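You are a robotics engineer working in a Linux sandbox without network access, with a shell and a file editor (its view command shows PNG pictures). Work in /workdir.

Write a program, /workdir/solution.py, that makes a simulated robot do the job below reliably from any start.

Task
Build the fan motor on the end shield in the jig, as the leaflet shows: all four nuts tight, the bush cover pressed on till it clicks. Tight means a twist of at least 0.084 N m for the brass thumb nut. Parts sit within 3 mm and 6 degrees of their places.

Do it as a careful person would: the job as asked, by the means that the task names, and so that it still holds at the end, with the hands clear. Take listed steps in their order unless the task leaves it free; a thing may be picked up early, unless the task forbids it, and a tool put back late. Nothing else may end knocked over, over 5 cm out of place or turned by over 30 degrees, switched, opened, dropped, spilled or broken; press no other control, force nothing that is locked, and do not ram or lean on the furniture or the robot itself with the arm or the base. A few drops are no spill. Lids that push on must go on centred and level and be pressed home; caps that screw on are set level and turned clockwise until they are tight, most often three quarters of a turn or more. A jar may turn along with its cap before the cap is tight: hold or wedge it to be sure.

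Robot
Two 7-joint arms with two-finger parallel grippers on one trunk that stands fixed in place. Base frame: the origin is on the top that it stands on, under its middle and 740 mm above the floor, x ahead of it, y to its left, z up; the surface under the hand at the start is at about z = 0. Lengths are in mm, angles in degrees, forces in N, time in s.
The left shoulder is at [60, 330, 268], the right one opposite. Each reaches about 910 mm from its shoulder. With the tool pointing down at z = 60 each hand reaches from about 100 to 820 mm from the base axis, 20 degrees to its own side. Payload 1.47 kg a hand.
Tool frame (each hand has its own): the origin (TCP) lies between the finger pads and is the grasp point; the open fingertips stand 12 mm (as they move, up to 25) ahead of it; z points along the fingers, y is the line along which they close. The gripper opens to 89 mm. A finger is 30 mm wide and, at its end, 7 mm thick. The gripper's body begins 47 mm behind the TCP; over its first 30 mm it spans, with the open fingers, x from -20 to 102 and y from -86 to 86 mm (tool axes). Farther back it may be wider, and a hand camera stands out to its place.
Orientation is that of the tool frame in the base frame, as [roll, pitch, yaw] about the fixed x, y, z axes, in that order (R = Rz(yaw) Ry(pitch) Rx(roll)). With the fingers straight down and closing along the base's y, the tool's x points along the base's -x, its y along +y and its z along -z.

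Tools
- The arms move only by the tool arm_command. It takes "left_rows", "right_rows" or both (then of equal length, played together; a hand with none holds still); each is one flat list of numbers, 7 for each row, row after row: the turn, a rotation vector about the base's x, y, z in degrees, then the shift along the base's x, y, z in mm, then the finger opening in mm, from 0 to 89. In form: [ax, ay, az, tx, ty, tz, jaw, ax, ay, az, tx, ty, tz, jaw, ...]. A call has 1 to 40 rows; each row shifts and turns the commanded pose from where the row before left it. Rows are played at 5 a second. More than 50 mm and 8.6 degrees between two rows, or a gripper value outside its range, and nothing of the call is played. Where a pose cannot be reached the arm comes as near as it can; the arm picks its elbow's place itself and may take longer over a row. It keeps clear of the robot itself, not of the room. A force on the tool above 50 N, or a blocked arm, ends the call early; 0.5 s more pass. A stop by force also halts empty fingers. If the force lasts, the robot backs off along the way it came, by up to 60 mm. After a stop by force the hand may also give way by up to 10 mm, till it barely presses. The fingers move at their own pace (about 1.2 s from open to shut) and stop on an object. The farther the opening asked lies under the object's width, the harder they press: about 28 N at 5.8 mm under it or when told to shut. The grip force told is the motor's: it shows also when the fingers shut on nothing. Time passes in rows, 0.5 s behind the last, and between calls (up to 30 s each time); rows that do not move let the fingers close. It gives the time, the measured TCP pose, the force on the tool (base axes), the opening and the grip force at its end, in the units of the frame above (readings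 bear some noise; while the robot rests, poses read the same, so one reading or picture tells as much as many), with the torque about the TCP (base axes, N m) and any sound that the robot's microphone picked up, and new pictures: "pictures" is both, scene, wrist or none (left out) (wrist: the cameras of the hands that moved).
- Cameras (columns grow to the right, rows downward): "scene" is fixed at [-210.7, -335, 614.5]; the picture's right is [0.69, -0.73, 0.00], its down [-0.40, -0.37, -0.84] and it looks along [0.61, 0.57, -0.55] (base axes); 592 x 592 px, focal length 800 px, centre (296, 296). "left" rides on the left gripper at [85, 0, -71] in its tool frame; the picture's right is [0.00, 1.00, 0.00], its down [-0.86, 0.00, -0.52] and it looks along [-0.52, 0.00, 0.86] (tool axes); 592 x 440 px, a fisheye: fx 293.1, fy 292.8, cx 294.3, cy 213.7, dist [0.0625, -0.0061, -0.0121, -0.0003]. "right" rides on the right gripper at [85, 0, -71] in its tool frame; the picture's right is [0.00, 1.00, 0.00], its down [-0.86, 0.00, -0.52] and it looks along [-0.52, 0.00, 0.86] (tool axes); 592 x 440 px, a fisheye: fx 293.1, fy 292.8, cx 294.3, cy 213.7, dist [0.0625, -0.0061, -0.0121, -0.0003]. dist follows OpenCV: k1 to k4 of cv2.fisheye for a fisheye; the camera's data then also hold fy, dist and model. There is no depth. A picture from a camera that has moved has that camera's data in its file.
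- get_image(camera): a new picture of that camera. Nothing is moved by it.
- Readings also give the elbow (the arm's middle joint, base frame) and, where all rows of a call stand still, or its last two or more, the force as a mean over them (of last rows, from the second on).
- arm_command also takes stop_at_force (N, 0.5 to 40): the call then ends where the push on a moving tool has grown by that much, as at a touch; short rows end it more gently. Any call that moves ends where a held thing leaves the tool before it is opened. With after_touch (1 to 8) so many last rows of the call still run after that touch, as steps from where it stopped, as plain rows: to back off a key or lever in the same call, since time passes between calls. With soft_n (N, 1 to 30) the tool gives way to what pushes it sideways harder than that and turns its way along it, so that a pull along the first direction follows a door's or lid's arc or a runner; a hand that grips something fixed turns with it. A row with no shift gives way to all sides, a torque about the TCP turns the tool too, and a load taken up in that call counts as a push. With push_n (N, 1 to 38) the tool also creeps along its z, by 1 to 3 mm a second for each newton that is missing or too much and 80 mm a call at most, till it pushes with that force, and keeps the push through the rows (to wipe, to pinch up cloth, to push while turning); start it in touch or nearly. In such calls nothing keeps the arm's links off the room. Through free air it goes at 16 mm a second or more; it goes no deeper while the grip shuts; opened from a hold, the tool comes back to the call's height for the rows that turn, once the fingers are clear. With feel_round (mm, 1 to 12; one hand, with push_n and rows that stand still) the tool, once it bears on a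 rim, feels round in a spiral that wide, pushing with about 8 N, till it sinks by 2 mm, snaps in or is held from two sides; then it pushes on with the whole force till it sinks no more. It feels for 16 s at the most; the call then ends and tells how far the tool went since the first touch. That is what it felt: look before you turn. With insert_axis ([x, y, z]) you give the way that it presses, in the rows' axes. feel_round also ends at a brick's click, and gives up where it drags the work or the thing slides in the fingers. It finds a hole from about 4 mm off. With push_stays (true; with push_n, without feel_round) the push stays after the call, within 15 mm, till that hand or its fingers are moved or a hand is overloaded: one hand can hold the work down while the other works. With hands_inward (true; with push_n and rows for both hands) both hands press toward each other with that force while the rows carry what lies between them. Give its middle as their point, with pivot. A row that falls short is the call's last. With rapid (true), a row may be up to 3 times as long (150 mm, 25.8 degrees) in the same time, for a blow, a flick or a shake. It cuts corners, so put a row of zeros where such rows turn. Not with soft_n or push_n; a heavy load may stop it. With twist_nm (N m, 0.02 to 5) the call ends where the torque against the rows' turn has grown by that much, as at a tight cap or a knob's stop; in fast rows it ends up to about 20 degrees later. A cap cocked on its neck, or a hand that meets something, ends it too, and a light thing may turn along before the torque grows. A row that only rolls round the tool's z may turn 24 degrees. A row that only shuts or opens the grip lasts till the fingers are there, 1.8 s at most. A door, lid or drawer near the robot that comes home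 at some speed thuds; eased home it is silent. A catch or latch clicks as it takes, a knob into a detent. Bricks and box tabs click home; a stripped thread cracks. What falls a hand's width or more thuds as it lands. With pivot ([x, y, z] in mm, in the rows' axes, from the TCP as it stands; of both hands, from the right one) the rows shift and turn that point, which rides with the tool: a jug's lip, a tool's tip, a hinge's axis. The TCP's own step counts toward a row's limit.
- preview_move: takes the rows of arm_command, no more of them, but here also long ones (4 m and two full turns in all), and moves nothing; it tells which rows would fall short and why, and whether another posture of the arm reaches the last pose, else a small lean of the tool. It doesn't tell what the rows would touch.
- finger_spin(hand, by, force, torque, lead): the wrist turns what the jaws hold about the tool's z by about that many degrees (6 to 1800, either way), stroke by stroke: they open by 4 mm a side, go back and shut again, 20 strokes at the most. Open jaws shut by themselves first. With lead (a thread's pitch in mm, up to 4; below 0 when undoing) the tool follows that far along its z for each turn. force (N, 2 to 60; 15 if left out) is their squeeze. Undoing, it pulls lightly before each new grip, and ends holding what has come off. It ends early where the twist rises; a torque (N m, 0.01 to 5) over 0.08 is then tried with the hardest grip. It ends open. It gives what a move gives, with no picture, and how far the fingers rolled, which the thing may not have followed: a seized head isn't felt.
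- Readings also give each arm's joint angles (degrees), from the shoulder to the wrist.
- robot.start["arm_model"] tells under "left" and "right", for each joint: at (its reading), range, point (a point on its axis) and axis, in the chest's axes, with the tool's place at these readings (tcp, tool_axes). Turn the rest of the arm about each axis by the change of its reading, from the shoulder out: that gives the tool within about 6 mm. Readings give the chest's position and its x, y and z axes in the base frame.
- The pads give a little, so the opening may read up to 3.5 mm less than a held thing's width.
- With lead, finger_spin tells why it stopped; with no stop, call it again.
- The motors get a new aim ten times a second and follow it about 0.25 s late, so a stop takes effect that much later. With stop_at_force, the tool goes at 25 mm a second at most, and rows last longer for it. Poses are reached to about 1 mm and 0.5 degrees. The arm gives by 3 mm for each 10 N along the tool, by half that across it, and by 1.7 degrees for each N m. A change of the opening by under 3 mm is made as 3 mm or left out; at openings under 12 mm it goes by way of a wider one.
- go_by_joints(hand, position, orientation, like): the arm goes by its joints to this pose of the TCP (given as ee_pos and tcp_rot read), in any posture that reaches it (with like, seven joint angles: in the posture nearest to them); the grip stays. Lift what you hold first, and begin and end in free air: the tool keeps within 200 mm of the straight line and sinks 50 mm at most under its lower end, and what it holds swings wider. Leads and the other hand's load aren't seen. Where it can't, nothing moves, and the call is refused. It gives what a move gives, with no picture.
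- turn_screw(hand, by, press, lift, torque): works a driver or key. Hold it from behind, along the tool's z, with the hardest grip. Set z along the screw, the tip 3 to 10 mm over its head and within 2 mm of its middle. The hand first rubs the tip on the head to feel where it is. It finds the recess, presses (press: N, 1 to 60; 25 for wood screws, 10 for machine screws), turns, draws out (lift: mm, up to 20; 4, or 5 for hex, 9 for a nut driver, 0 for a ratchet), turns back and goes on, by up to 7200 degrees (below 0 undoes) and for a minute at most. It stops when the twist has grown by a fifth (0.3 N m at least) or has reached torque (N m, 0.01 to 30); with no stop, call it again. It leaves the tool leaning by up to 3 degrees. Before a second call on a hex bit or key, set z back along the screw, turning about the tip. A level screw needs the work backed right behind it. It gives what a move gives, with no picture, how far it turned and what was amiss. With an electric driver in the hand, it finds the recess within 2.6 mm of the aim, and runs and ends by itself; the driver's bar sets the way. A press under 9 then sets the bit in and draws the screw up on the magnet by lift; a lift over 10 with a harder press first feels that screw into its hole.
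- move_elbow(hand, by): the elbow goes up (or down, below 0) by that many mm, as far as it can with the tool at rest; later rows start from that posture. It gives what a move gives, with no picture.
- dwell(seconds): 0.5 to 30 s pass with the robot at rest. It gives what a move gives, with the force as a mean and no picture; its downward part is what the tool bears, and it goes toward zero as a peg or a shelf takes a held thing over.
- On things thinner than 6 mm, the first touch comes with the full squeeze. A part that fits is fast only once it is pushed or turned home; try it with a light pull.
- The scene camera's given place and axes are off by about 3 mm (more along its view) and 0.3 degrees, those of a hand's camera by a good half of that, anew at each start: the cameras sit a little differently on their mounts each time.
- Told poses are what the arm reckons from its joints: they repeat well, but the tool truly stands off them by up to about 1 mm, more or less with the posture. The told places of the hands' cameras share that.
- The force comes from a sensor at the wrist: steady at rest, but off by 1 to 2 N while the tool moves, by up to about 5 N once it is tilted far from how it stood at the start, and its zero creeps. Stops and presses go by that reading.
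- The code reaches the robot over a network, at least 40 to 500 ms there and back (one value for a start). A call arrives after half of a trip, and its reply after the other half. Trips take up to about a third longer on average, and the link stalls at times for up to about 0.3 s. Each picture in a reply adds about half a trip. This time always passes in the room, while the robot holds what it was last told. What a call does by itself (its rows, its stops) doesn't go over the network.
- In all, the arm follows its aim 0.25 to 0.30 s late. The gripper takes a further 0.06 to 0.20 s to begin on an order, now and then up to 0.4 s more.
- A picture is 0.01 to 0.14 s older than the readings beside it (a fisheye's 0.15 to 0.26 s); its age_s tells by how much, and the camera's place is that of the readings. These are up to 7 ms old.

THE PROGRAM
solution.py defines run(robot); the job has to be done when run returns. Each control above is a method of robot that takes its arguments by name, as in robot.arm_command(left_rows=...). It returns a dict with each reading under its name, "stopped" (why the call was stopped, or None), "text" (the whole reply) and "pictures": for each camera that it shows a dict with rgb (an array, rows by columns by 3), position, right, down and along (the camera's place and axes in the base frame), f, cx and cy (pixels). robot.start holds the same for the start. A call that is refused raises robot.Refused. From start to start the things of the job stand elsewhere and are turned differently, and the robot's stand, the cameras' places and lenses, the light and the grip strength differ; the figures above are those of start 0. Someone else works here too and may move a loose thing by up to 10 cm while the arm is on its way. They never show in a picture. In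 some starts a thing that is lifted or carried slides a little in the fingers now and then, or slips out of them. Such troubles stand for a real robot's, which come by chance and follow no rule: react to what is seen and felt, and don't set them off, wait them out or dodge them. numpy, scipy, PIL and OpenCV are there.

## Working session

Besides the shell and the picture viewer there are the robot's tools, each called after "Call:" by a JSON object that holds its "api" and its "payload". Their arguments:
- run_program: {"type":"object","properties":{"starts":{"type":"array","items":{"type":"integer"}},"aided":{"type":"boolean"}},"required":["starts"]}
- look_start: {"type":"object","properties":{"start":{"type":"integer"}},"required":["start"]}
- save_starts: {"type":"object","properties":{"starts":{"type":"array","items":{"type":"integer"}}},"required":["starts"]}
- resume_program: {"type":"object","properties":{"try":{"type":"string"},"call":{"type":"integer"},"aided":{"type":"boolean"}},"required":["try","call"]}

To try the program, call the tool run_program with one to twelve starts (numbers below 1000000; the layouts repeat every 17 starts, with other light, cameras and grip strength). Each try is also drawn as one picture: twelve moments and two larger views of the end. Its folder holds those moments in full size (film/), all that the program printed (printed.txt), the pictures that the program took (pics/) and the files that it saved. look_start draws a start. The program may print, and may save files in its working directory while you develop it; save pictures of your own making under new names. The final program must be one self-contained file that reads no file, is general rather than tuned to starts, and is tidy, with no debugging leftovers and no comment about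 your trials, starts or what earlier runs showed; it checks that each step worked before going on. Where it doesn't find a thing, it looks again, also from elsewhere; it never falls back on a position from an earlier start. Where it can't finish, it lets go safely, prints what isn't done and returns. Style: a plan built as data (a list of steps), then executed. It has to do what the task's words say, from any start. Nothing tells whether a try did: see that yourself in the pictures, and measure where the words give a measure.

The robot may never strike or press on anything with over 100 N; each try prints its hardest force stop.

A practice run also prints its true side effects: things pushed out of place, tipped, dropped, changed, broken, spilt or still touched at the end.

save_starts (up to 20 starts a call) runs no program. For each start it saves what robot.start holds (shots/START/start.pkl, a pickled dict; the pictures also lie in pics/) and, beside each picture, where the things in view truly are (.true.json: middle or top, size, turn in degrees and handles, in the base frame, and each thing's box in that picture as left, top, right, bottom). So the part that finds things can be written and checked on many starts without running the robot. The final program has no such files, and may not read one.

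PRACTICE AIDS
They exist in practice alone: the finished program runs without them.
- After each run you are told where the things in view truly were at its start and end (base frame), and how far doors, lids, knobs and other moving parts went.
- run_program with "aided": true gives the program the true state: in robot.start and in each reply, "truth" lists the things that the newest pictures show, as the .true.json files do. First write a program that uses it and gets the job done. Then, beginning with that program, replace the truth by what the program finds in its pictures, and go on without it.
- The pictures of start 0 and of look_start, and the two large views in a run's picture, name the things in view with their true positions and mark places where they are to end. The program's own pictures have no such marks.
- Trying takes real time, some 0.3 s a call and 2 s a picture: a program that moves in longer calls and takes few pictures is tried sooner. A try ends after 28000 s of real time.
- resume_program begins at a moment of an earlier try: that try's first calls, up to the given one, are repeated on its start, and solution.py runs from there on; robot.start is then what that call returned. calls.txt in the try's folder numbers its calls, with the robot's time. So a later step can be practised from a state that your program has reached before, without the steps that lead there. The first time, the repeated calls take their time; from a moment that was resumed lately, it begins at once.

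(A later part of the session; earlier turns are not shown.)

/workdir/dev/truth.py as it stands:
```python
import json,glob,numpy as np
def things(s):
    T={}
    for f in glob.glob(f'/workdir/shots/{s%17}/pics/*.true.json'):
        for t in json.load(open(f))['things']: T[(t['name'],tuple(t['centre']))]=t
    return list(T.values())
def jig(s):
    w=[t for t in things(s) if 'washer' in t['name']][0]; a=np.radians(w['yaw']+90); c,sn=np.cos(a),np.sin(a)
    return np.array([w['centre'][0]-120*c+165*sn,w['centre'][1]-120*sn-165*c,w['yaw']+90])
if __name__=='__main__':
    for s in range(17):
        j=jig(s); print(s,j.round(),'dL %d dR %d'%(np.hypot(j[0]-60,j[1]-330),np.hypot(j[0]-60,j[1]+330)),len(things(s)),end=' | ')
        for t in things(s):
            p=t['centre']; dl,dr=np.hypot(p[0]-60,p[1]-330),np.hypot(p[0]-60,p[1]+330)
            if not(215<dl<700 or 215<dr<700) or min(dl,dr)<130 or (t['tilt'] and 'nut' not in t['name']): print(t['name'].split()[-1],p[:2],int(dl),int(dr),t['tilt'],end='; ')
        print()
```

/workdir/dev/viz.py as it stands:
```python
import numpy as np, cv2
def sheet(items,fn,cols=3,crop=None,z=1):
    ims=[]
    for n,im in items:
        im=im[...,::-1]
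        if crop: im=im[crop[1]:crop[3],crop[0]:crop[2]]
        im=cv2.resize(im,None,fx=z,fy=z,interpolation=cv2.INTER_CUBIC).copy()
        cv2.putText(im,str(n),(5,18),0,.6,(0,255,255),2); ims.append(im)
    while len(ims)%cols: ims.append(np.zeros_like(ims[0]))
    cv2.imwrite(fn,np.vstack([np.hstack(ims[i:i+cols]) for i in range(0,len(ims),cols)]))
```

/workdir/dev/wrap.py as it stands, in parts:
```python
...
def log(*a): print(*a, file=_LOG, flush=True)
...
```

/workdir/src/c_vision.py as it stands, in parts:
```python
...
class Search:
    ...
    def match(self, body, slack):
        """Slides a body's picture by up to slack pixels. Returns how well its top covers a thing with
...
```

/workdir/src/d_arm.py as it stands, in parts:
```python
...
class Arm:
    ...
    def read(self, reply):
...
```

```bash
cd /workdir; echo 207; grep -n -B22 -A22 'INSERTED False' runs/022_start207/log.txt | cut -c1-250; echo; echo 211; grep -n -B22 -A14 'TROUBLE' runs/022_start211/log.txt | cut -c1-220
```

```text
207
327-  . 358 682s l go_by_joints [308.8  16.7  71.4] F [-0.3 -0.1  0.4] w 24.8 0.1 e1/0
328-  . 359 685s l go_by_joints [320.6  26.5  71.3] F [-0.4 -0.4  0.3] w 24.8 0.1 e5/2
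329-  . 360 686s l 2r j25 picture=wrist [320.5  26.4  71.3] F [-0.4 -0.3  0.3] w 24.8 0.0 e5/2
330- INSPECT nut@[320.2  26.    8.5] ax[-0.0, -0.0, 1.0] yaw40 -> nut@[317.9  23.7   8.5] ax[-0.0, -0.0, 1.0] yaw40 score 0.67 
331- TAKE l use nut@[317.9  23.7   8.5] ax[-0.0, -0.0, 1.0] yaw40 [-50. 400.  32.  -0.  -0.] > [-40. 218. 116.  40.   0.]
332-  . 364 690s l 1r j25 [317.7  23.2  71.5] F [ 0.1 -0.3  0.5] w 24.8 0.1 e5/1
333-  . 365 693s l 11r j25 stop_at=5 [318.   24.1  31.9] F [ 0.  -0.3  0.9] w 24.8 0.1 e-0/0
334-  . 366 694s l 2r j25 picture=wrist [318.   23.9  32.1] F [-0.1 -0.2  0.8] w 24.8 0.0 e-0/0
335- OPEN_END 0.06 true None
336-  . 367 697s l 1r j0 [318.   23.9  32. ] F [ 0.1 -0.1  0.9] w 12.8 27.6 e-0/0
337-  . 368 698s l 3r j0 [318.   23.9  32. ] F [-0.1 -0.2  0.9] w 12.8 27.9 e-0/0
338-  . 369 700s l 6r j0 [318.6  23.9  72.6] F [-0.2 -0.1  0.6] w 12.8 27.8 e0/-0
339-  . 371 703s l go_by_joints [269.7 111.6 124.6] F [ 0.  -0.3  0.2] w 12.8 27.9 e1/-1
340-  . 372 705s l go_by_joints [211.1 190.6 176.7] F [ 0.2 -0.3  0.3] w 12.8 28.0 e1/-5
341-  . 373 706s l 2r j0 picture=wrist [211.2 190.6 176.7] F [ 0.  -0.3  0.4] w 12.8 27.5 e1/-5
342-   fit nut share 0.60 [-0.  -0.1  0.2] turn 0.0
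343- LOAD shift [0. 0. 0.] lean 0.0 nut@[211.2 190.5 153.2] ax[0.0, 0.0, 1.0] yaw-90 
344-   fit 41 share 0.70 [0.  0.2 0. ] turn 0.1
345-  . 374 708s l 1r j0 [227.8 191.4 176.6] F [-0.1 -0.3  0.5] w 12.8 28.0 e-1/3
346-  . 375 711s l 10r j0 stop_at=4 [227.9 191.1 129.6] F [-0.1 -0.1  0.3] w 12.8 28.1 e-0/1
347-  . 376 713s l 12r j0 stop_at=4 [227.7 190.4 124.8] F [-0.3 -0.1  0.6] w 12.8 27.8 e-0/1 TOUCH
348-  . 377 720s l 3r j0 push_n=8 feel_ro=2.5 [219.4 186.6 119.4] F [4.5 2.8 9.3] w 13.2 27.4 e2/-8 the left tool went since the first touch: [-7.9, -3.8, -0.2]
349: INSERTED False height 3.4 off [-7.6 -4.1  3.4]
350-  . 378 723s l 8r j0 [217.1 187.6 172.7] F [ 0.2 -0.5  0.6] w 12.8 28.0 e2/-9
351-  . 379 724s l 2r j0 [219.6 186.6 176.1] F [-0.4  0.1  0. ] w 12.8 28.0 e2/-9
352-  . 381 726s l 1r j0 [211.3 191.1 176. ] F [ 0.3 -0.3  0.3] w 12.8 27.8 e2/-10
353-  . 382 728s l 2r j0 picture=wrist [211.4 190.9 176.1] F [ 0.1 -0.3  0.2] w 12.8 28.0 e2/-9
354-   fit nut share 0.45 [0.1 0.1 0.4] turn 0.0
355- LOAD shift [0. 0. 0.] lean 0.0 nut@[211.5 190.9 152.6] ax[-0.0, 0.0, 1.0] yaw-90 
356-   fit 41 share 0.74 [-0.1 -0.2  0. ] turn 0.2
357-  . 383 729s l 1r j0 [227.8 190.9 176.1] F [-0.1 -0.3  0.1] w 12.8 27.8 e1/-3
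358-  . 384 732s l 10r j0 stop_at=4 [227.2 191.  129.9] F [ 0.  -0.2  0.3] w 12.8 28.2 e1/-4
359-  . 385 734s l 12r j0 stop_at=4 [227.3 190.9 126.5] F [-0.6  0.3  0.9] w 12.8 28.4 e1/-4 TOUCH
360-  . 386 738s l 3r j0 push_n=8 feel_ro=2.5 [225.9 191.4 119. ] F [0.7 0.2 1.2] w 12.8 28.0 e1/-5 the left tool went since the first touch: [-1.5, 0.7, -7.5] stopped in row 3 (left hand): it sank and bears again, or is held from two sides; the comm
361- INSERTED True height 3.0 off [-1.2  0.7  3. ]
362-  . 387 801s l finger_spin by=1800 lead=0.7 torque=0.12 [227.9 191.2 116.6] F [-0.2 -0.2  0.5] w 20.8 0.1 e-49/201 fingers rolled: 1150.0 strokes: 7
363-  . 388 802s l 1r j20 [227.9 191.2 116.6] F [-0.3 -0.2  0.4] w 20.8 0.1 e-49/201
364-  . 389 804s l 7r j20 [227.6 191.2 169.7] F [-0.4 -0.1  0.3] w 20.8 0.1 e-46/249
365-  . 390 806s l move_elbow by=200 [227.8 191.2 170. ] F [-0.2  0.1  0.4] w 20.8 0.0 e-41/212 left hand out of reach, approached as far as the arm can: row 1
366-  . 392 812s l go_by_joints [227.5 190.7 171.3] F [-0.5  0.   0.6] w 20.8 0.0 e2/-9
367-  . 393 816s l 14r j20 stop_at=4 [227.7 190.7 116.8] F [-0.2  0.1  0.1] w 20.8 0.2 e2/-8
368-  . 394 884s l finger_spin by=1800 lead=0.7 torque=0.12 [226.7 191.3 113.9] F [-0.1  0.1  0.4] w 20.8 0.1 e-8/28 fingers rolled: 997.0 strokes: 8 stopped: the twist at the wrist rose to the torque asked for
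369-  . 395 887s l 8r j21 [226.7 191.1 169.9] F [-0.8  0.3  0.1] w 20.8 0.2 e-7/31
370-STEP 9 nut call 395 t 887 real 1573
371-  . 398 890s l 1r j25 [226.6 191.2 169.6] F [-0.6  0.1  0.2] w 24.8 0.2 e-7/31

211
549-  . 624 1362s l 1r j29 [ 202.3 -178.8   28.5] F [-0.1  0.  -0.5] w 29.2 0.0 e0/-2
550-  . 625 1364s l 6r j29 [ 202.3 -178.4   74. ] F [ 0.2 -0.2  0. ] w 29.2 0.0 e0/-1
551-  . 627 1366s l go_by_joints [441.5 115.3 162.5] F [ 0.3  0.2 -0.4] w 29.2 0.1 e-2/-1
552-  . 628 1369s l go_by_joints [397.4 421.4 251.2] F [ 0.3 -0.2 -0.5] w 29.2 0.1 e-0/1
553-  . 629 1371s l go_by_joints [190.2 554.3 340. ] F [ 0.   0.1 -0.4] w 29.2 0.1 e-1/6
554-  . 633 1373s r go_by_joints [ 299.8 -388.5  249.2] F [-0.4  0.1 -0.1] w 24.8 0.1 e-0/-2
555-  . 634 1375s r go_by_joints [ 281.9 -260.5  158.1] F [-0.4  0.2 -0.1] w 24.8 0.0 e0/3
556-  . 635 1376s r go_by_joints [ 205.3 -167.6   67.5] F [-0.2  0.1 -0.1] w 24.8 0.1 e1/2
557-  . 636 1378s r 2r j25 picture=wrist [ 205.6 -167.5   67.8] F [-0.3  0.2 -0.2] w 24.8 0.1 e0/1
558- INSPECT nut@[ 199.1 -177.4    6.3] ax[-0.48, -0.88, -0.0] yaw112 -> nut@[ 207.7 -180.     8.5] ax[0.0, 0.0, 1.0] yaw0 score 0.47 
559- TAKE r use nut@[ 207.7 -180.     8.5] ax[0.0, 0.0, 1.0] yaw0 [ 45. 211.  32.  -0.  -0.] > [ 61. 539. 116.  29.   0.]
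560-  . 640 1380s r 1r j25 [ 206.5 -167.7   91.8] F [-0.6  0.5 -0.5] w 24.8 0.0 e0/1
561-  . 641 1382s r go_by_joints [ 208.1 -179.6   91.8] F [-0.5  0.4 -0.3] w 24.8 0.2 e0/2
562-  . 642 1382s r 1r j25 [ 208.  -179.9   72. ] F [-0.6  0.2 -0.3] w 24.8 0.0 e1/1
563-  . 643 1386s r 11r j25 stop_at=5 [ 208.3 -180.    32.3] F [-0.1  0.4  0. ] w 24.8 0.0 e1/1
564-  . 644 1387s r 2r j25 picture=wrist [ 208.2 -180.1   32.1] F [-0.4  0.2 -0.2] w 24.8 0.1 e1/1
565- OPEN_END 0.27 true None
566-  . 645 1388s r 1r j0 [ 208.2 -178.8   35.8] F [-3.8 -5.4 19.3] w 5.0 25.0 e0/0
567-  . 646 1390s r 3r j0 [ 209.3 -178.9   36.7] F [-0.6 -0.1  0.1] w 0.0 21.7 e1/2
568-  . 647 1392s r 3r j0 [ 209.3 -178.9   36.7] F [-0.5  0.1  0.1] w 0.0 21.8 e1/2
569-  . 648 1393s r 1r j25 [ 209.3 -179.    36.6] F [-0.4  0.2 -0.2] w 24.8 0.1 e1/2
570-  . 649 1395s r 5r j25 [ 208.8 -179.7   72.6] F [-0.4  0.   0.1] w 24.8 0.1 e1/1
571: TROUBLE fit the fingers did not close on the nut
572-STEP 11 nut call 649 t 1395 real 2616
573-  . 651 1396s r 1r j25 [ 209.7 -180.1   97.5] F [-0.1  0.3 -0.2] w 24.8 0.0 e1/4
574-  . 652 1397s r 1r j25 [ 209.7 -179.9   97.3] F [ 0.   0.1 -0.3] w 24.8 0.0 e1/5
575-  . 653 1399s r go_by_joints [ 296.1 -329.6  218.7] F [-0.2 -0.1 -0.3] w 24.8 0.0 e-0/0
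576-  . 654 1401s r go_by_joints [ 244.  -514.5  340. ] F [-0.4  0.2 -0.2] w 24.8 0.0 e-1/-5
577-  . 657 1402s l 1r j25 [190.9 554.4 339.9] F [ 0.2  0.  -0.3] w 24.5 0.0 e-1/6
578-  . 659 1405s l go_by_joints [397.9 422.5 250.4] F [ 0.   0.  -0.1] w 24.5 0.1 e0/-0
579-  . 660 1407s l go_by_joints [443.8 114.6 161.4] F [-0.1 -0.2 -0.6] w 24.5 0.0 e4/-1
580-  . 661 1410s l go_by_joints [ 208.5 -179.7   71.9] F [ 0.1  0.2 -0.2] w 24.5 0.1 e1/2
581-  . 662 1412s l 2r j25 picture=wrist [ 207.9 -180.4   72.2] F [-0.1  0.1 -0.5] w 24.5 0.0 e1/2
582- INSPECT nut@[ 207.7 -180.     8.5] ax[0.0, 0.0, 1.0] yaw0 -> nut@[ 212.4 -187.5    6.3] ax[-0.72, -0.69, 0.0] yaw-136 score 0.61 
583-  . 666 1416s l go_by_joints [ 220.3 -180.1   66.6] F [ 0.1  0.4 -0.5] w 24.5 0.1 e-2/-4
584-  . 667 1418s l 2r j25 picture=wrist [ 220.3 -179.9   67.6] F [ 0.   0.  -0.4] w 24.5 0.0 e-2/-4
585- INSPECT nut@[ 212.4 -187.5    6.3] ax[-0.72, -0.69, 0.0] yaw-136 -> nut@[ 211.  -184.7    6.3] ax[-0.7, -0.72, 0.0] yaw-134 score 0.82 
```

```bash
cd /workdir; head -c 1800 runs/022_start214/calls.txt; echo; sed -n 200,204p runs/022_start214/calls.txt | cut -c1-400; ls runs/022_start214/pics | wc -l; du -sh runs; df -h /workdir | tail -1; for d in runs/022_*; do tail -1 $d/log.txt; done; ls -la --time-style=full-iso runs/022_*/film.png | cut -c30-
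```

```text
1 1.0 s arm_command
2 4.5 s go_by_joints
3 5.8 s arm_command
4 9.6 s go_by_joints
5 11.5 s go_by_joints
6 12.5 s arm_command
7 14.4 s go_by_joints
8 15.4 s arm_command
9 17.3 s go_by_joints
10 18.3 s arm_command
11 20.2 s go_by_joints
12 21.2 s arm_command
13 27.4 s preview_move
14 28.5 s go_by_joints
15 30.2 s go_by_joints
16 31.9 s go_by_joints
17 32.0 s preview_move
18 33.1 s go_by_joints
19 34.8 s go_by_joints
20 36.5 s go_by_joints
21 36.6 s preview_move
22 36.7 s preview_move
23 38.1 s go_by_joints
24 39.2 s go_by_joints
25 40.3 s arm_command
26 40.4 s preview_move
27 40.5 s preview_move
28 41.6 s go_by_joints
29 43.5 s go_by_joints
30 45.2 s go_by_joints
31 46.2 s arm_command
32 46.4 s preview_move
33 46.5 s preview_move
34 49.0 s go_by_joints
35 50.1 s arm_command
36 50.2 s preview_move
37 50.3 s preview_move
38 52.9 s go_by_joints
39 53.9 s arm_command
40 55.1 s preview_move
41 56.9 s go_by_joints
42 58.8 s go_by_joints
43 58.9 s preview_move
44 59.0 s preview_move
45 60.2 s go_by_joints
46 61.3 s go_by_joints
47 62.4 s arm_command
48 62.5 s preview_move
49 62.6 s preview_move
50 63.8 s go_by_joints
51 66.4 s go_by_joints
52 69.0 s go_by_joints
53 70.8 s arm_command
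54 70.9 s preview_move
55 71.0 s preview_move
56 73.6 s go_by_joints
57 74.7 s arm_command
58 74.8 s preview_move
59 74.9 s preview_move
60 77.5 s go_by_joints
61 78.5 s arm_command
62 108.6 s preview_move
63 108.7 s preview_move
64 110.4 s arm_command
65 110.5 s preview_move
66 112.5 s go_by_joints
67 114.6 s go_by_joints
68 115.6 s arm_command
69 118.3 s preview_move
70 118.4 s preview_move
71 118.5 s preview_move
72 119.3 s arm_command
73 122.3 s arm_command
74 123.8 s arm_command
75 125.0 s arm_command
76 126.8 s arm_command
77 126.9 s preview_move
78 128.4 s go_by_joints
79 129.9 s go_by_joints
200 299.7 s preview_move
201 299.8 s preview_move
202 301.0 s arm_command
203 301.1 s preview_move
204 302.4 s go_by_joints
144
2.7G	runs
/dev/vda        252G  4.9G   77G   7% /
END t 1643 real 3666
END t 2010 real 4009
END t 2030 real 4035
END t 1832 real 3819
END t 1794 real 3947
END t 1935 real 3940
END t 1852 real 3966
END t 1865 real 3974
END t 1606 real 3560
END t 1790 real 3906
END t 1677 real 3589
END t 1659 real 3422
816 1970-01-01 00:00:00.000000000 +0000 runs/022_start205/film.png
285 1970-01-01 00:00:00.000000000 +0000 runs/022_start206/film.png
899 1970-01-01 00:00:00.000000000 +0000 runs/022_start207/film.png
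243 1970-01-01 00:00:00.000000000 +0000 runs/022_start208/film.png
011 1970-01-01 00:00:00.000000000 +0000 runs/022_start210/film.png
858 1970-01-01 00:00:00.000000000 +0000 runs/022_start211/film.png
461 1970-01-01 00:00:00.000000000 +0000 runs/022_start213/film.png
380 1970-01-01 00:00:00.000000000 +0000 runs/022_start214/film.png
528 1970-01-01 00:00:00.000000000 +0000 runs/022_start215/film.png
598 1970-01-01 00:00:00.000000000 +0000 runs/022_start217/film.png
901 1970-01-01 00:00:00.000000000 +0000 runs/022_start219/film.png
885 1970-01-01 00:00:00.000000000 +0000 runs/022_start220/film.png
```

```bash
cd /workdir; for s in 205 206 208 214; do echo "== $s"; grep -n -B7 -A16 'is not in the fingers' runs/022_start$s/log.txt | cut -c1-200 | grep -v 'picture=wrist'; done
```

```text
== 205
270- INSPECT front shield@[130.6  88.1  12.5] ax[0.0, 0.0, 1.0] yaw46 -> front shield@[129.7  87.1  12.5] ax[0.0, 0.0, 1.0] yaw46 score 0.92 
271- TAKE r use front shield@[129.7  87.1  12.5] ax[0.0, 0.0, 1.0] yaw46 [ 81. 423.  34. -34.   0.] > [ 61. 393.  98.  29.   0.]
272-  . 302 456s r 1r j70 [129.5  87.5  80.7] F [ 0.2 -0.1  0.3] w 70.0 0.2 e4/-2
273-  . 303 459s r 12r j70 stop_at=5 [130.1  87.7  34.3] F [0.1 0.1 0.5] w 70.0 0.1 e4/-5
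274-  . 304 460s r 1r j0 [130.1  87.6  34.6] F [0.1 0.3 0.4] w 58.0 27.6 e4/-5
275-  . 305 462s r 3r j0 [130.1  87.6  34.6] F [-0.1  0.3  0.5] w 58.0 27.2 e4/-5
276-  . 306 464s r 6r j0 [129.4  88.2  80.1] F [-0.1  0.  -0.1] w 58.0 0.0 e5/-3
277: TROUBLE fit the front shield is not in the fingers
278-STEP 7 front shield call 306 t 464 real 833
279-  . 308 464s r 2r j0 [129.6  87.4  95.6] F [0.1 0.  0.5] w 5.5 1.2 e6/-2 stopped in row 1 (right hand): the held thing left the tool; the commanded pose is now the measured one
280-  . 309 466s r 2r j0 [129.4  88.2 153.9] F [ 0.  -0.2  0.2] w 0.0 20.8 e6/2
281-  . 310 468s r go_by_joints [ 367.4 -125.9  216.1] F [0.  0.2 0.3] w 0.0 20.4 e1/2
282-  . 311 470s r go_by_joints [ 365.8 -401.7  277.6] F [0.2 0.  0.2] w 0.0 20.2 e-0/-1
283-  . 312 472s r go_by_joints [ 189.4 -555.6  339.8] F [0.1 0.1 0.2] w 0.0 20.6 e-1/-6
284-  . 314 474s l 1r j88 [285.1 459.8 339.7] F [0.1 0.1 0.6] w 88.3 0.1 e-0/3
285-  . 316 476s l go_by_joints [331.5 214.3 309.9] F [0.  0.1 0.6] w 88.3 0.0 e1/-4
286-  . 317 478s l go_by_joints [139.5   9.4 280.1] F [-0.1 -0.2  0.3] w 88.3 0.1 e3/-8
287-  . 318 479s l 2r j88 [139.8   9.6 279.8] F [-0.2 -0.4  0.8] w 88.3 0.0 e9/-30
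289-  . 321 481s l 2r j88 [139.7   9.4 279.9] F [ 0.  -0.1  0.3] w 88.3 0.0 e3/-9
290-  . 322 483s l go_by_joints [331.6 215.  310. ] F [ 0.1 -0.1  0.3] w 88.3 0.0 e1/-4
291-  . 323 485s l go_by_joints [284.7 460.4 340.1] F [-0.1 -0.1  0.1] w 88.3 0.1 e-1/4
292-  . 326 487s r 1r j70 [ 190.1 -554.9  339.4] F [0.1 0.1 0.4] w 70.0 0.1 e-1/-6
293-  . 328 490s r go_by_joints [ 366.6 -402.8  277.6] F [0. 0. 0.] w 70.0 0.0 e-0/-1
== 206
131- INSPECT felt ring@[419.4 284.2  23. ] ax[0.0, 0.0, 1.0] yaw-0 -> felt ring@[419.3 283.9  23. ] ax[0.0, 0.0, 1.0] yaw-0 score 0.99 
132- TAKE l use felt ring@[419.3 283.9  23. ] ax[0.0, 0.0, 1.0] yaw-0 [ -7. 362.  44.   7.  -0.] > [-48. 358.  53. -42.   0.]
133-  . 160 268s l 10r j39 stop_at=5 [419.2 284.2  44. ] F [-0.5  0.   0.3] w 38.4 0.2 e1/1
134-  . 161 269s l 1r j25 [419.2 284.2  44.2] F [-0.5  0.   0.6] w 25.2 1.5 e1/0
135-  . 162 270s l 3r j25 [419.1 284.   44.1] F [-0.5  0.1  0.2] w 25.8 1.9 e1/0 stopped in row 3 (left hand): the held thing left the tool; the commanded pose is now the measured one
136-  . 163 272s l 5r j25 [418.6 284.3  70.6] F [-0.9  0.1  0. ] w 24.5 0.0 e1/-0 stopped in row 4 (left hand): the held thing left the tool; the commanded pose is now the measured one
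137: TROUBLE fit the felt ring is not in the fingers
138-STEP 2 felt ring call 163 t 272 real 549
139-  . 166 274s l 1r j39 [418.6 284.3  70.5] F [-0.8  0.   0.2] w 38.4 0.0 e1/-0
140-  . 168 275s l go_by_joints [423.  339.   80.9] F [-0.6 -0.2  0.2] w 38.4 0.0 e-3/1
142- INSPECT felt ring@[422.7 338.5  23. ] ax[0.0, 0.0, 1.0] yaw-0 -> felt ring@[419.4 338.6  23. ] ax[0.0, 0.0, 1.0] yaw-0 score 0.87 
143- TAKE l use felt ring@[419.4 338.6  23. ] ax[0.0, 0.0, 1.0] yaw-0 [  1. 360.  44.  -2.   0.] > [-48. 358.  53. -42.   0.]
144-  . 173 278s l 1r j39 [419.6 338.   80.8] F [-0.5 -0.2  0.2] w 38.4 0.2 e-3/2
145-  . 174 281s l 10r j39 stop_at=5 [419.5 338.1  44. ] F [-0.8  0.   0.2] w 38.4 0.0 e-3/-0
146-  . 175 282s l 1r j25 [419.5 338.5  44.1] F [-0.6  0.6  0. ] w 25.2 2.0 e-3/-0
147-  . 176 284s l 3r j25 [419.5 338.4  44.1] F [-0.9  0.2  0.2] w 25.2 2.0 e-3/-0
148-  . 177 286s l 5r j25 [419.1 338.5  79.8] F [-0.7  0.1 -0.2] w 25.2 1.5 e-3/1
149-  . 179 288s l go_by_joints [299.3  87.1 139. ] F [-1.   0.5 -0.2] w 25.2 1.8 e1/-2
151-   fit felt ring share 0.42 [-0.   0.1 -0.3] turn 0.0
152- LOAD shift [0. 0. 0.] lean 0.0 felt ring@[300.4  87.3 118. ] ax[-0.0, -0.0, 1.0] yaw180 
153-   fit 20 share 0.78 [-0.2  0.1  0. ] turn 0.0
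== 208
607-  . 681 1377s l 11r j25 stop_at=5 [454.1 259.2  32.5] F [ 0.4  1.1 -0.3] w 24.8 0.1 e9/8
609- OPEN_END 0.02 true None
610-  . 683 1380s l 1r j0 [454.3 259.1  32.7] F [ 0.4  1.5 -0.1] w 12.8 27.5 e9/8
611-  . 684 1381s l 3r j0 [454.3 259.1  32.7] F [ 0.   1.5 -0.1] w 12.8 27.7 e9/8
612-  . 685 1383s l 6r j0 [454.2 258.6  73.3] F [ 0.1  1.6 -0.5] w 12.8 28.5 e10/2
613-  . 687 1384s l 2r j0 [454.2 258.5 123.3] F [ 0.4  1.7 -0.2] w 0.0 20.2 e10/-4 stopped in row 2 (left hand): the held thing left the tool; the commanded pose is now the measured one
614: TROUBLE fit the nut is not in the fingers
615-STEP 11 nut call 687 t 1384 real 2929
616-  . 689 1386s l 1r j88 [454.1 258.4 123.3] F [ 0.3  1.9 -0.2] w 88.3 0.0 e10/-4
617-  . 691 1388s l go_by_joints [422.1 284.7 201.6] F [ 0.   1.6 -0.2] w 88.3 0.0 e0/-0
618-  . 692 1389s l go_by_joints [389.1 306.6 280.1] F [ 0.4  1.6 -0.4] w 88.3 0.0 e-0/1
619-  . 693 1390s l 2r j88 [389.  306.5 279.8] F [ 0.2  1.5 -0.4] w 88.3 0.0 e6/-20
621-  . 697 1394s l 1r j25 [389.3 306.7 280.1] F [ 0.4  1.5 -0.7] w 24.8 0.0 e6/-21
622-  . 699 1395s l 2r j25 [389.3 306.4 280.7] F [0.1 1.8 0. ] w 24.8 0.0 e-0/0
623-  . 700 1397s l go_by_joints [449.4 285.  173.5] F [ 0.4  1.4 -0.1] w 24.8 0.1 e0/-0
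624-  . 701 1399s l go_by_joints [507.4 258.7  67.9] F [ 0.3  1.8 -0.2] w 24.8 0.0 e2/2
626- INSPECT nut@[496.7 258.5   6.3] ax[-1.0, 0.03, 0.0] yaw178 -> nut@[495.6 257.4   6.3] ax[-1.0, 0.04, 0.0] yaw178 score 0.77 
627- TAKE l use nut@[495.6 257.4   6.3] ax[-1.0, 0.04, 0.0] yaw178 [ -9. 453.  27.   7.  -0.] > [ -9. 394.  28. -61.  68.]
628-  . 706 1402s l 1r j25 [506.5 257.5  67.6] F [ 0.6  1.8 -0.4] w 24.8 0.0 e2/2
629-  . 707 1405s l 11r j25 stop_at=5 [506.7 257.3  27. ] F [0.  1.9 0.1] w 24.8 0.1 e2/2
== 214
140- INSPECT stator@[301.4 289.7  20.3] ax[0.0, 0.0, 1.0] yaw7 -> stator@[300.9 289.6  20.3] ax[0.0, 0.0, 1.0] yaw6 score 0.76 
141- TAKE l use stator@[300.9 289.6  20.3] ax[0.0, 0.0, 1.0] yaw6 [-10. 244.  35.  16.   0.] > [-49. 287.  67.  49.   0.]
142-  . 164 249s l 16r j70 stop_at=5 [301.1 289.6  34.2] F [ 0.4  0.2 -0.2] w 69.6 0.1 e2/-4
143-  . 165 251s l 1r j0 [301.1 289.4  35. ] F [0.9 0.5 0. ] w 58.0 27.3 e2/-4
144-  . 166 252s l 3r j0 [301.1 289.5  35. ] F [ 0.9  0.1 -0.4] w 58.0 27.7 e2/-4
145-  . 167 254s l 8r j0 [301.4 289.8  96.1] F [ 0.4  0.3 -4.5] w 52.4 27.7 e0/-1
146: TROUBLE fit the stator is not in the fingers
147-STEP 3 stator call 167 t 254 real 590
148-  . 169 256s l 1r j88 [301.4 289.8  95.9] F [ 0.4  0.3 -0.5] w 88.0 0.2 e0/-2
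149-  . 171 257s l go_by_joints [345.4 296.4 188. ] F [ 0.5  0.2 -0.7] w 88.0 0.0 e-0/1
150-  . 172 258s l go_by_joints [389.7 306.9 280.2] F [ 0.1  0.3 -0.2] w 88.0 0.1 e-0/0
151-  . 173 260s l 2r j88 [389.2 307.3 280.1] F [ 0.5  0.3 -0.4] w 88.0 0.0 e6/-20
153-  . 177 263s l 1r j70 [389.3 307.  280.3] F [ 0.5  0.3 -0.2] w 70.0 0.1 e6/-19
154-  . 179 264s l 2r j70 [389.5 306.9 280.6] F [ 0.4  0.3 -0.4] w 70.0 0.0 e-0/0
155-  . 180 265s l go_by_joints [343.7 299.5 187.8] F [ 0.5  0.3 -0.1] w 70.0 0.0 e-0/2
156-  . 181 267s l go_by_joints [297.7 294.8  95.3] F [ 0.1  0.4 -0.5] w 70.0 0.1 e0/-1
158- INSPECT stator@[298.  294.6  20.3] ax[0.0, 0.0, 1.0] yaw9 -> stator@[297.3 294.9  20.3] ax[0.0, 0.0, 1.0] yaw8 score 0.77 
159- TAKE l use stator@[297.3 294.9  20.3] ax[0.0, 0.0, 1.0] yaw8 [ -8. 240.  35.  17.  -0.] > [-49. 287.  67.  49.   0.]
160-  . 186 274s l 16r j70 stop_at=5 [297.9 294.4  35.1] F [ 0.4  0.3 -0.3] w 70.0 0.0 e0/-1
161-  . 187 276s l 1r j0 [297.8 294.4  35.1] F [ 0.5 -0.3 -0.3] w 58.0 27.5 e0/-1
162-  . 188 277s l 3r j0 [297.8 294.4  35.1] F [ 0.5 -0.2 -0.3] w 58.0 28.0 e0/-1
```

```bash
cd /workdir; cat > dev/t31.py <<'E'
import glob,re,numpy as np
for f in sorted(glob.glob('/workdir/runs/0*/log.txt')):
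    L=open(f).read().split('\n'); jig=None; 
    for i,l in enumerate(L):
        m=re.match(r'SURVEY jig \[\s*(\S+)\s+(\S+)',l)
        if m: jig=np.array([float(m[1]),float(m[2])])
        if 'TROUBLE' in l and 'not in the fingers' in l and jig is not None:
            j=i-1
            while not L[j].startswith('  . ') or 'preview' in L[j]: j-=1
            k=j
            while not L[k].startswith(' TAKE'): k-=1
            def pos(s):
                m=re.search(r'(\d+)s [lr] .*?\[\s*(\S+)\s+(\S+)\s+(\S+?)\s*\] F \[(.*?)\] w (\S+) (\S+)',s); return m and (int(m[1]),np.array([float(m[q]) for q in (2,3,4)]),m[6],m[7])
            cl=[pos(s) for s in L[k:j+1] if pos(s)]
            t0=next((c[0] for c in cl if float(c[3])>1.2),0)
            a,b=cl[-2],cl[-1]
            print(f.split('/')[-2],l[16:-22].ljust(14),L[k][6:13],'dt',a[0]-t0,b[0]-t0,'from jig %.0f..%.0f'%(np.linalg.norm(a[1][:2]-jig),np.linalg.norm(b[1][:2]-jig)),'z %.0f..%.0f'%(a[1][2],b[1][2]),'w',b[2],b[3])
E
python3 dev/t31.py; ls runs | wc -l
```

```text
015_start9  nut           r use n dt 2 4 from jig 275..120 z 73..129 w 0.0 22.9
016_start61  rotor         l use r dt 1 3 from jig 178..189 z 31..76 w 0.0 9.7
016_start61  rotor         r use r dt 4 6 from jig 154..184 z 93..162 w 0.0 20.3
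016_start61  nut           r use n dt 3 5 from jig 181..206 z 69..63 w 0.0 23.0
016_start61  nut           r use n dt 3 7 from jig 203..232 z 72..59 w 0.0 22.8
016_start64  nut           r use n dt 3 8 from jig 462..25 z 72..211 w 0.0 22.4
017_start64  nut           r use n dt 3 6 from jig 233..188 z 68..67 w 0.0 20.7
017_start70  nut           l use n dt 6 7 from jig 246..246 z 60..60 w 0.0 22.6
020_start117  nut           l SHIFT dt 4 7 from jig 124..123 z 68..64 w 0.0 20.6
020_start86  nut           r use n dt 5 6 from jig 320..135 z 123..154 w 0.0 22.7
020_start86  nut           r use n dt 7 9 from jig 421..420 z 60..60 w 0.0 20.5
020_start86  nut           l use n dt 13 14 from jig 488..489 z 235..235 w 0.0 22.3
020_start96  rotor         l use r dt 2 3 from jig 144..144 z 104..143 w 0.0 20.2
020_start96  washer        l use w dt 5 7 from jig 397..251 z 88..115 w 0.0 22.5
020_start96  washer        l use w dt 4 6 from jig 325..222 z 60..99 w 0.0 22.0
020_start96  washer        l use w dt 10 12 from jig 21..3 z 171..171 w 0.0 22.7
020_start97  nut           l use n dt 9 11 from jig 159..156 z 85..82 w 0.0 23.0
020_start98  nut           l SHIFT dt 1 3 from jig 236..225 z 30..64 w 0.0 22.3
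020_start98  nut           r use n dt 3 4 from jig 126..127 z 68..160 w 0.0 20.0
021_start56  ring          l use f dt 1 3 from jig 306..306 z 44..81 w 24.5 0.0
021_start56  ring          l use f dt 1 3 from jig 305..306 z 44..80 w 24.5 0.0
021_start96  ring          l use f dt 0 1 from jig 119..119 z 26..42 w 24.4 0.0
022_start205  front shield  r use f dt 2 4 from jig 141..142 z 35..80 w 58.0 0.0
022_start206  felt ring     l use f dt 1 3 from jig 251..251 z 44..71 w 24.5 0.0
022_start208  nut           l use n dt 3 4 from jig 144..144 z 73..123 w 0.0 20.2
022_start214  stator        l use s dt 1 3 from jig 182..183 z 35..96 w 52.4 27.7
92
```

```bash
cd /workdir; grep -n -B9 -A3 'ring is not in the fingers' runs/021_start56/log.txt | cut -c1-230 | grep -v 'picture=wrist' | head -60; echo; for d in runs/020_* runs/022_*; do grep -A8 'TAKE . use felt' $d/log.txt | grep ' 3r j2[0-9]' | sed -E 's/.* w ([0-9.]+ [0-9.]+) e[^ ]+ ?(stopped)?.*/\1\2/' | tr '\n' '|'; echo -n '   '; done; echo; grep -n -A12 'STEP 13' runs/022_start206/log.txt | cut -c1-200 | head -30; grep -n 'STEP 1[34]\|INSPECT felt' runs/022_start206/log.txt | cut -c1-200
```

```text
2356-  . 3421 4010s l go_by_joints [610.4 300.4  80.8] F [-1.1  0.   0.2] w 38.4 0.2 e-0/-0
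2358- INSPECT felt ring@[610.3 300.6  22.9] ax[0.0, 0.0, 1.0] yaw-45 -> felt ring@[612.9 299.9  22.9] ax[0.0, 0.0, 1.0] yaw-45 score 0.31 TRUE [324.0, 212.0, 38.0] yaw 144.0 tilt 107 z [23.0, 52.0]
2359- TAKE l use felt ring@[612.9 299.9  22.9] ax[0.0, 0.0, 1.0] yaw-45 [ -3. 554.  44. -11.   0.] > [-28. 304.  53. -17.   0.]
2360-  . 3426 4013s l go_by_joints [613.1 300.3  81. ] F [-0.9  0.2  0.2] w 38.4 0.0 e0/-0
2361-  . 3427 4016s l 10r j39 stop_at=5 [613.2 299.9  43.9] F [-0.9  0.1  0.4] w 38.4 0.0 e0/0
2362-  . 3428 4017s l 1r j25 [612.7 298.2  44.2] F [-1.7 -2.8  0.6] w 24.7 1.7 e0/1
2363-  . 3429 4018s l 3r j25 [612.7 298.2  44.2] F [-1.8 -2.8  0.7] w 24.7 1.0 e0/1
2364-  . 3430 4020s l 5r j25 [612.5 299.9  80.7] F [-0.8  0.4  0.1] w 24.5 0.0 e0/1
2365:TROUBLE the felt ring is not in the fingers
2366-  . 3432 4022s l 1r j88 [612.6 300.   80.5] F [-0.4  0.1  0.1] w 87.6 0.0 e0/1
2367-  . 3434 4024s l go_by_joints [537.5 301.8 147.2] F [-0.7 -0.2  0.5] w 87.6 0.1 e-3/-2
2368-  . 3435 4025s l go_by_joints [463.1 304.2 213.5] F [-0.8  0.1  0.5] w 87.6 0.1 e-3/4
--
2477-  . 3593 4213s l go_by_joints [610.2 301.1  80.5] F [-0.8  1.   0.2] w 38.4 0.1 e0/0
2479- INSPECT felt ring@[610.3 300.6  22.9] ax[0.0, 0.0, 1.0] yaw-45 -> felt ring@[612.1 299.9  22.9] ax[0.0, 0.0, 1.0] yaw-45 score 0.30 TRUE [324.0, 212.0, 38.0] yaw 144.0 tilt 107 z [23.0, 52.0]
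2480- TAKE l use felt ring@[612.1 299.9  22.9] ax[0.0, 0.0, 1.0] yaw-45 [ -3. 553.  44. -12.  -0.] > [-28. 304.  53. -17.   0.]
2481-  . 3598 4216s l go_by_joints [612.1 299.8  80.7] F [-0.7  0.7  0.4] w 38.4 0.0 e0/1
2482-  . 3599 4219s l 10r j39 stop_at=5 [612.5 299.8  43.5] F [-0.5  0.3  0.3] w 38.4 0.0 e0/1
2483-  . 3600 4220s l 1r j25 [612.1 298.2  43.8] F [-1.2 -2.4  0.5] w 24.7 1.6 e0/1
2484-  . 3601 4221s l 3r j25 [612.1 298.2  43.8] F [-1.3 -2.4  0.3] w 24.7 1.4 e0/1
2485-  . 3602 4223s l 5r j25 [611.9 300.6  80.3] F [-0.5  0.3 -0.1] w 24.5 0.0 e0/1
2486:TROUBLE the felt ring is not in the fingers
2487-  . 3604 4226s l go_by_joints [527.9 434.7 145.1] F [-0.3  0.5  0.3] w 24.5 0.1 e-1/-1
2488-  . 3605 4227s l go_by_joints [417.1 523.2 210.3] F [-0.3  0.6  0.3] w 24.5 0.0 e-1/1
2489-  . 3606 4228s l go_by_joints [298.6 561.5 275.7] F [-0.6  0.6  0. ] w 24.5 0.0 e-1/3

24.9 2.9|   25.3 2.8|26.4 4.2stopped|25.6 1.4|25.6 2.4|   25.2 2.6stopped|25.2 1.9|25.2 1.3|   25.2 1.6|25.5 1.5|25.2 1.6|   25.2 2.5|25.2 2.2|   29.6 1.5stopped|25.2 1.9|25.2 2.2|25.2 0.9|   24.9 1.7|25.5 3.2stopped|   25.2 1.6stopped|25.2 1.6|25.2 2.1|   25.2 2.2|24.8 5.9stopped|26.5 1.6stopped|24.8 1.9|24.8 1.8|   24.4 1.9|24.7 2.1|   25.4 1.7|25.4 2.0|25.4 2.8stopped|25.0 1.1|   24.0 3.2|   25.2 1.8|25.2 2.1|   25.8 1.9stopped|25.2 2.0|24.8 2.1|   25.2 2.4|25.6 3.0stopped|25.2 1.8|   25.9 3.7stopped|25.6 3.2stopped|25.2 2.0stopped|25.2 1.5|   24.9 1.5|24.9 1.6|25.2 2.3|   24.8 1.1|29.5 1.0stopped|25.2 1.3|25.2 1.8|   24.8 2.2|24.8 1.6|24.8 2.0|   24.4 2.6|24.0 2.4|   32.3 1.3stopped|25.2 2.4|25.2 2.4|24.8 1.9|   25.2 1.7stopped|24.8 1.5|24.8 1.1|25.2 1.8|   25.6 2.2|24.9 2.3|24.9 2.1|   25.1 2.3|25.1 2.6|   
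594:STEP 13 felt ring call 646 t 1609 real 3290
595-  . 648 1611s l 1r j88 [299.7  62.9 170.6] F [ 0.4 -0.1  1. ] w 88.4 0.0 e4/-6
596-  . 650 1614s l go_by_joints [389.2 353.3 280.1] F [0.7 0.1 1.1] w 88.4 0.1 e-1/2
597-  . 651 1615s l 2r j88 [389.  353.  279.8] F [0.3 0.6 1.2] w 88.4 0.1 e-7/23
598-  . 652 1616s l 2r j88 picture=wrist [388.9 353.1 279.8] F [0.2 0.6 1.1] w 88.4 0.1 e-7/23
599-  . 655 1618s l 2r j88 [388.9 353.2 280.1] F [0.7 0.  1.1] w 88.4 0.0 e-1/2
600-  . 656 1621s l go_by_joints [373.5 432.2 279.8] F [ 0.6 -0.1  1.2] w 88.4 0.0 e0/-0
601-  . 657 1622s l 2r j88 [373.8 431.6 280.4] F [ 0.2 -0.1  0.9] w 88.4 0.1 e-0/1
602-  . 658 1623s l 2r j88 picture=wrist [373.9 431.6 280.4] F [ 0.2 -0.1  0.9] w 88.4 0.0 e-0/1
603-  . 661 1625s l 2r j88 [374.  431.2 280.9] F [0.9 0.1 1.1] w 88.4 0.0 e-0/1
604-  . 662 1628s l go_by_joints [389.2 306.8 280.2] F [0.7 0.1 1.4] w 88.4 0.1 e-0/1
605-  . 663 1629s l 2r j88 [388.8 307.2 279.9] F [ 0.5 -0.6  0.8] w 88.4 0.0 e6/-21
606-  . 664 1630s l 2r j88 picture=wrist [388.9 307.  280.2] F [ 0.4 -0.7  0.8] w 88.4 0.1 e6/-20
128: INSPECT felt ring@[422.5 283.5  23. ] ax[0.0, 0.0, 1.0] yaw-0 -> felt ring@[419.4 284.2  23. ] ax[0.0, 0.0, 1.0] yaw-0 score 0.92 
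131: INSPECT felt ring@[419.4 284.2  23. ] ax[0.0, 0.0, 1.0] yaw-0 -> felt ring@[419.3 283.9  23. ] ax[0.0, 0.0, 1.0] yaw-0 score 0.99 
142: INSPECT felt ring@[422.7 338.5  23. ] ax[0.0, 0.0, 1.0] yaw-0 -> felt ring@[419.4 338.6  23. ] ax[0.0, 0.0, 1.0] yaw-0 score 0.87 
594:STEP 13 felt ring call 646 t 1609 real 3290
725: INSPECT felt ring@[422.5 283.5  23. ] ax[0.0, 0.0, 1.0] yaw-0 -> felt ring@[419.4 283.8  23. ] ax[0.0, 0.0, 1.0] yaw-0 score 0.82 
728: INSPECT felt ring@[419.4 283.8  23. ] ax[0.0, 0.0, 1.0] yaw-0 -> felt ring@[419.1 283.9  23. ] ax[0.0, 0.0, 1.0] yaw-0 score 0.93 
750:STEP 14 cover call 862 t 1892 real 3758
```

```bash
cd /workdir; cat dev/T.py | head -60; grep -h 'INSPECT \(felt\|washer\)' runs/020_*/log.txt runs/022_*/log.txt runs/021_*/log.txt| grep -v '@\[[^]]* [0-9]\.[0-9]*\] ax[^>]*->' | sed -E 's/ INSPECT (felt|washer).*score ([0-9.]+).*/\1 \2/' | sort | awk '{a[$1]=a[$1]" "$2} END{for(k in a) print k,a[k]}' | cut -c1-700; echo; grep -h 'INSPECT nut' runs/020_*/log.txt runs/022_*/log.txt | sed -E 's/.*-> (nut@\[[^]]* ([0-9.]+) *\]|None).*score ([0-9.]+).*/\2 \3/' | sort | awk '{a[$1]=a[$1]" "$2} END{for(k in a) print k,a[k]}' | cut -c1-400
```

```text
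import sys,pickle,glob,os,time; sys.path.insert(0,'/workdir/dev')
for f in sorted(glob.glob('/workdir/src/*.py')): exec(compile(open(f).read(),f,'exec'))
from viz import sheet
import truth as TR
np.set_printoptions(precision=2,suppress=True,linewidth=200)
NAMES={'bronze bush':BUSH,'wound stator':STATOR,'cage rotor':ROTOR,'blue spacer':SPACER,'front end shield':FRONT_SHIELD,'white shaft collar':COLLAR,'box capacitor':CAPACITOR,'brass thumb nut':NUT,'black bush cover':COVER,'felt oil ring':FELT,'red fibre washer':WASHER}
def true_pose(t):
    p=NAMES[t['name']]; h=t['size'][2]
    if t['tilt']>45: return frame(t['centre'],(0,0,t['yaw']+((90 if t['centre'][:2]==[404,268] else -90) if p is ROTOR else 0)))@frame(turn=(0,-90,0))@frame((0,0,-h/2))
    return frame((*t['centre'][:2],t['foot_top_z'][0]),(0,0,t['yaw']+(90 if p is CAPACITOR else 0)))
def sets():
    for d in sorted(glob.glob('/workdir/runs/01[03]_start*')): yield int(d.split('start')[1]),pickle.load(open(d+'/P.pkl','rb'))
def mk(c,mount=None): return View(c,c['tool'],c['w'],CAMERA if mount is None else mount)
def overlay(v,bodies,size=300,pad=10,col=((0,255,255),(255,0,255)),blockers=()):
    uv=[v.project(p[v.shows(p,blockers)]) for p in (b.outline(v.eye)[0] for b in bodies)]; a=np.vstack(uv)
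    if not len(a): return np.zeros((size,size,3),np.uint8)
    lo,hi=a.min(0)-pad,a.max(0)+pad; c=(lo+hi)/2; h=max(hi-lo)/2; k=size/(2*h); A=np.array([[k,0,-k*(c[0]-h)],[0,k,-k*(c[1]-h)]])
    im=cv2.warpAffine(v.rgb,A,(size,size),flags=cv2.INTER_CUBIC); im=(255*(np.clip(im,0,255)/255.)**.7).astype(np.uint8)
    for i,u in enumerate(uv):
        for p in u: cv2.circle(im,tuple(np.round((A@[*p,1])*16).astype(int)),10,col[i%len(col)],-1,cv2.LINE_AA,4)
    return im
def leaflet_true(s):
    for _,P in sets():
        if _%17!=s%17: continue
        for n,c in P.items():
            if n[0] in 'lrc':
                for t in c['truth']:
                    if 'leaflet' in t['name']: return frame((*t['centre'][:2],0),(0,0,t['yaw']+90))@frame((-96.5,0,0))
def known_true(s,P):
    J=P['J']; K=[Body(ROBOT,np.eye(4)),Body(JIG+REAR_SHIELD+RACK+WALLS+BEYOND_BENCH,J)]
    K+=[Body(p.shape,J@frame((120,y,20))) for p,y in ((WASHER,165),(FELT,220),(FELT,275))]
    L=leaflet_true(s)
    return K+([Body(LEAFLET,L)] if L is not None else [Body(LEAFLET,J@frame((190,0,0)))])

def calibrated():
    if os.path.exists('/workdir/dev/cal.pkl'): C=pickle.load(open('/workdir/dev/cal.pkl','rb'))
    else:
        C={}
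        for s,P in sets():
            for h in ('left','right'):
                vs=[mk(c) for n,c in P.items() if n[0]==h[0]]
                sh=np.median([-(inv(v.tool)@v.fit(Body(pad_shape(v.width),v.tool),(1.5,1.5,1.5,0,0,0),axes=v.tool)[0].pose)[:3,3] for v in vs],0)
                M=frame(sh)@CAMERA
                cs=[mk(c,M) for n,c in P.items() if n[0]=='c' and c['hand']==h and c['of']['name']=='jig']
                z=np.mean([v.fit(Body(JIG+REAR_SHIELD,P['J']),(2,2,2,0,0,1),[v.hand])[0].pose[2,3] for v in cs]) if cs else -.5
                C[s,h]=(M,z)
        pickle.dump(C,open('/workdir/dev/cal.pkl','wb'))
    for s,P in sets():
        V={}
        for n,c in P.items():
            if n[0] in 'lrc':
                M,z=C[s,c['hand']]; V[n]=View(c,raised(c['tool'],-z),c['w'],M); V[n].truth=[t for t in c['truth'] if t['name'] in NAMES]; V[n].of=c.get('of')
        yield s,P,V
W=[CAPACITOR,BUSH,BUSH,STATOR,ROTOR,SPACER,FRONT_SHIELD,NUT,NUT,NUT,NUT,COVER,COLLAR]
LEAF={0:(225,-8,-3),1:(223,52,-2),2:(220,-20,0),3:(223,-4,-1),4:(177,-36,-6),5:(217,-32,4),6:(205,94,0),7:(216,59,-4),8:(235,12,0),9:(202,-4,-2),10:(226,-8,3),11:(225,-28,2),12:(235,-88,1),13:(210,-76,-2),14:(207,8,1),15:(222,56,4),16:(219,20,-2)}
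def leaflet_true(s):
    j=TR.jig(s); l=LEAF[s%17]; return frame((*j[:2],0),(0,0,j[2]))@frame((*l[:2],0),(0,0,l[2]))
def tthings(ts): return [Thing(NAMES[t['name']].shape,true_pose(t),NAMES[t['name']]) for t in ts if t['name'] in NAMES]

import hashlib
washer  0.18 0.19 0.20 0.20 0.22 0.22 0.23 0.24 0.24 0.24 0.24 0.25 0.25 0.25 0.25 0.26 0.26 0.26 0.26 0.27 0.27 0.27 0.27 0.27 0.27 0.27 0.27 0.27 0.28 0.28 0.28 0.28 0.28 0.28 0.28 0.29 0.29 0.30 0.30 0.33 0.34 0.69 0.70 0.71 0.73 0.74 0.74 0.74 0.74 0.74 0.75 0.76 0.76 0.76 0.78 0.78 0.78 0.78 0.79 0.81 0.81 0.82 0.82 0.82 0.83 0.83 0.83 0.84 0.84 0.84 0.85 0.85 0.85 0.86 0.86 0.88 0.91 0.91
felt  0.22 0.24 0.24 0.25 0.27 0.28 0.29 0.29 0.29 0.30 0.31 0.69 0.69 0.69 0.73 0.74 0.75 0.75 0.76 0.76 0.80 0.80 0.80 0.81 0.81 0.81 0.81 0.81 0.81 0.82 0.82 0.82 0.82 0.82 0.83 0.83 0.84 0.84 0.84 0.85 0.85 0.85 0.85 0.86 0.86 0.87 0.87 0.87 0.87 0.87 0.87 0.88 0.88 0.89 0.90 0.90 0.90 0.90 0.90 0.90 0.90 0.91 0.91 0.91 0.91 0.92 0.93 0.93 0.93 0.93 0.93 0.93 0.93 0.93 0.93 0.94 0.94 0.94 0.94 0.95 0.95 0.96 0.96 0.96 0.97 0.98 0.98 0.99 0.99 0.99 0.99 1.00

8.5  0.45 0.47 0.55 0.55 0.55 0.56 0.56 0.58 0.59 0.60 0.60 0.61 0.61 0.62 0.62 0.63 0.63 0.63 0.63 0.64 0.64 0.64 0.65 0.65 0.65 0.65 0.65 0.66 0.66 0.66 0.66 0.67 0.67 0.67 0.67 0.67 0.67 0.68 0.68 0.68 0.68 0.69 0.69 0.69 0.69 0.69 0.70 0.70 0.70 0.71 0.71 0.72 0.72 0.73 0.73 0.75 0.75 0.75 0.76 0.76 0.76 0.77 0.77 0.79 0.79 0.80 0.80 0.81 0.81 0.81 0.82 0.83 0.84 0.84 0.85 0.85 0.86 0.86 0.86 
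0.12  
6.3  0.47 0.49 0.50 0.52 0.53 0.54 0.55 0.55 0.55 0.56 0.56 0.57 0.57 0.59 0.59 0.59 0.60 0.60 0.61 0.61 0.61 0.61 0.61 0.61 0.62 0.62 0.63 0.64 0.64 0.64 0.64 0.65 0.65 0.66 0.66 0.66 0.66 0.66 0.67 0.67 0.67 0.67 0.67 0.67 0.68 0.68 0.68 0.68 0.68 0.68 0.68 0.68 0.69 0.69 0.69 0.69 0.69 0.70 0.70 0.70 0.70 0.70 0.70 0.70 0.70 0.70 0.70 0.70 0.71 0.71 0.71 0.71 0.71 0.72 0.72 0.72 0.72 0.73 0.73 
0.04  
0.08  
```

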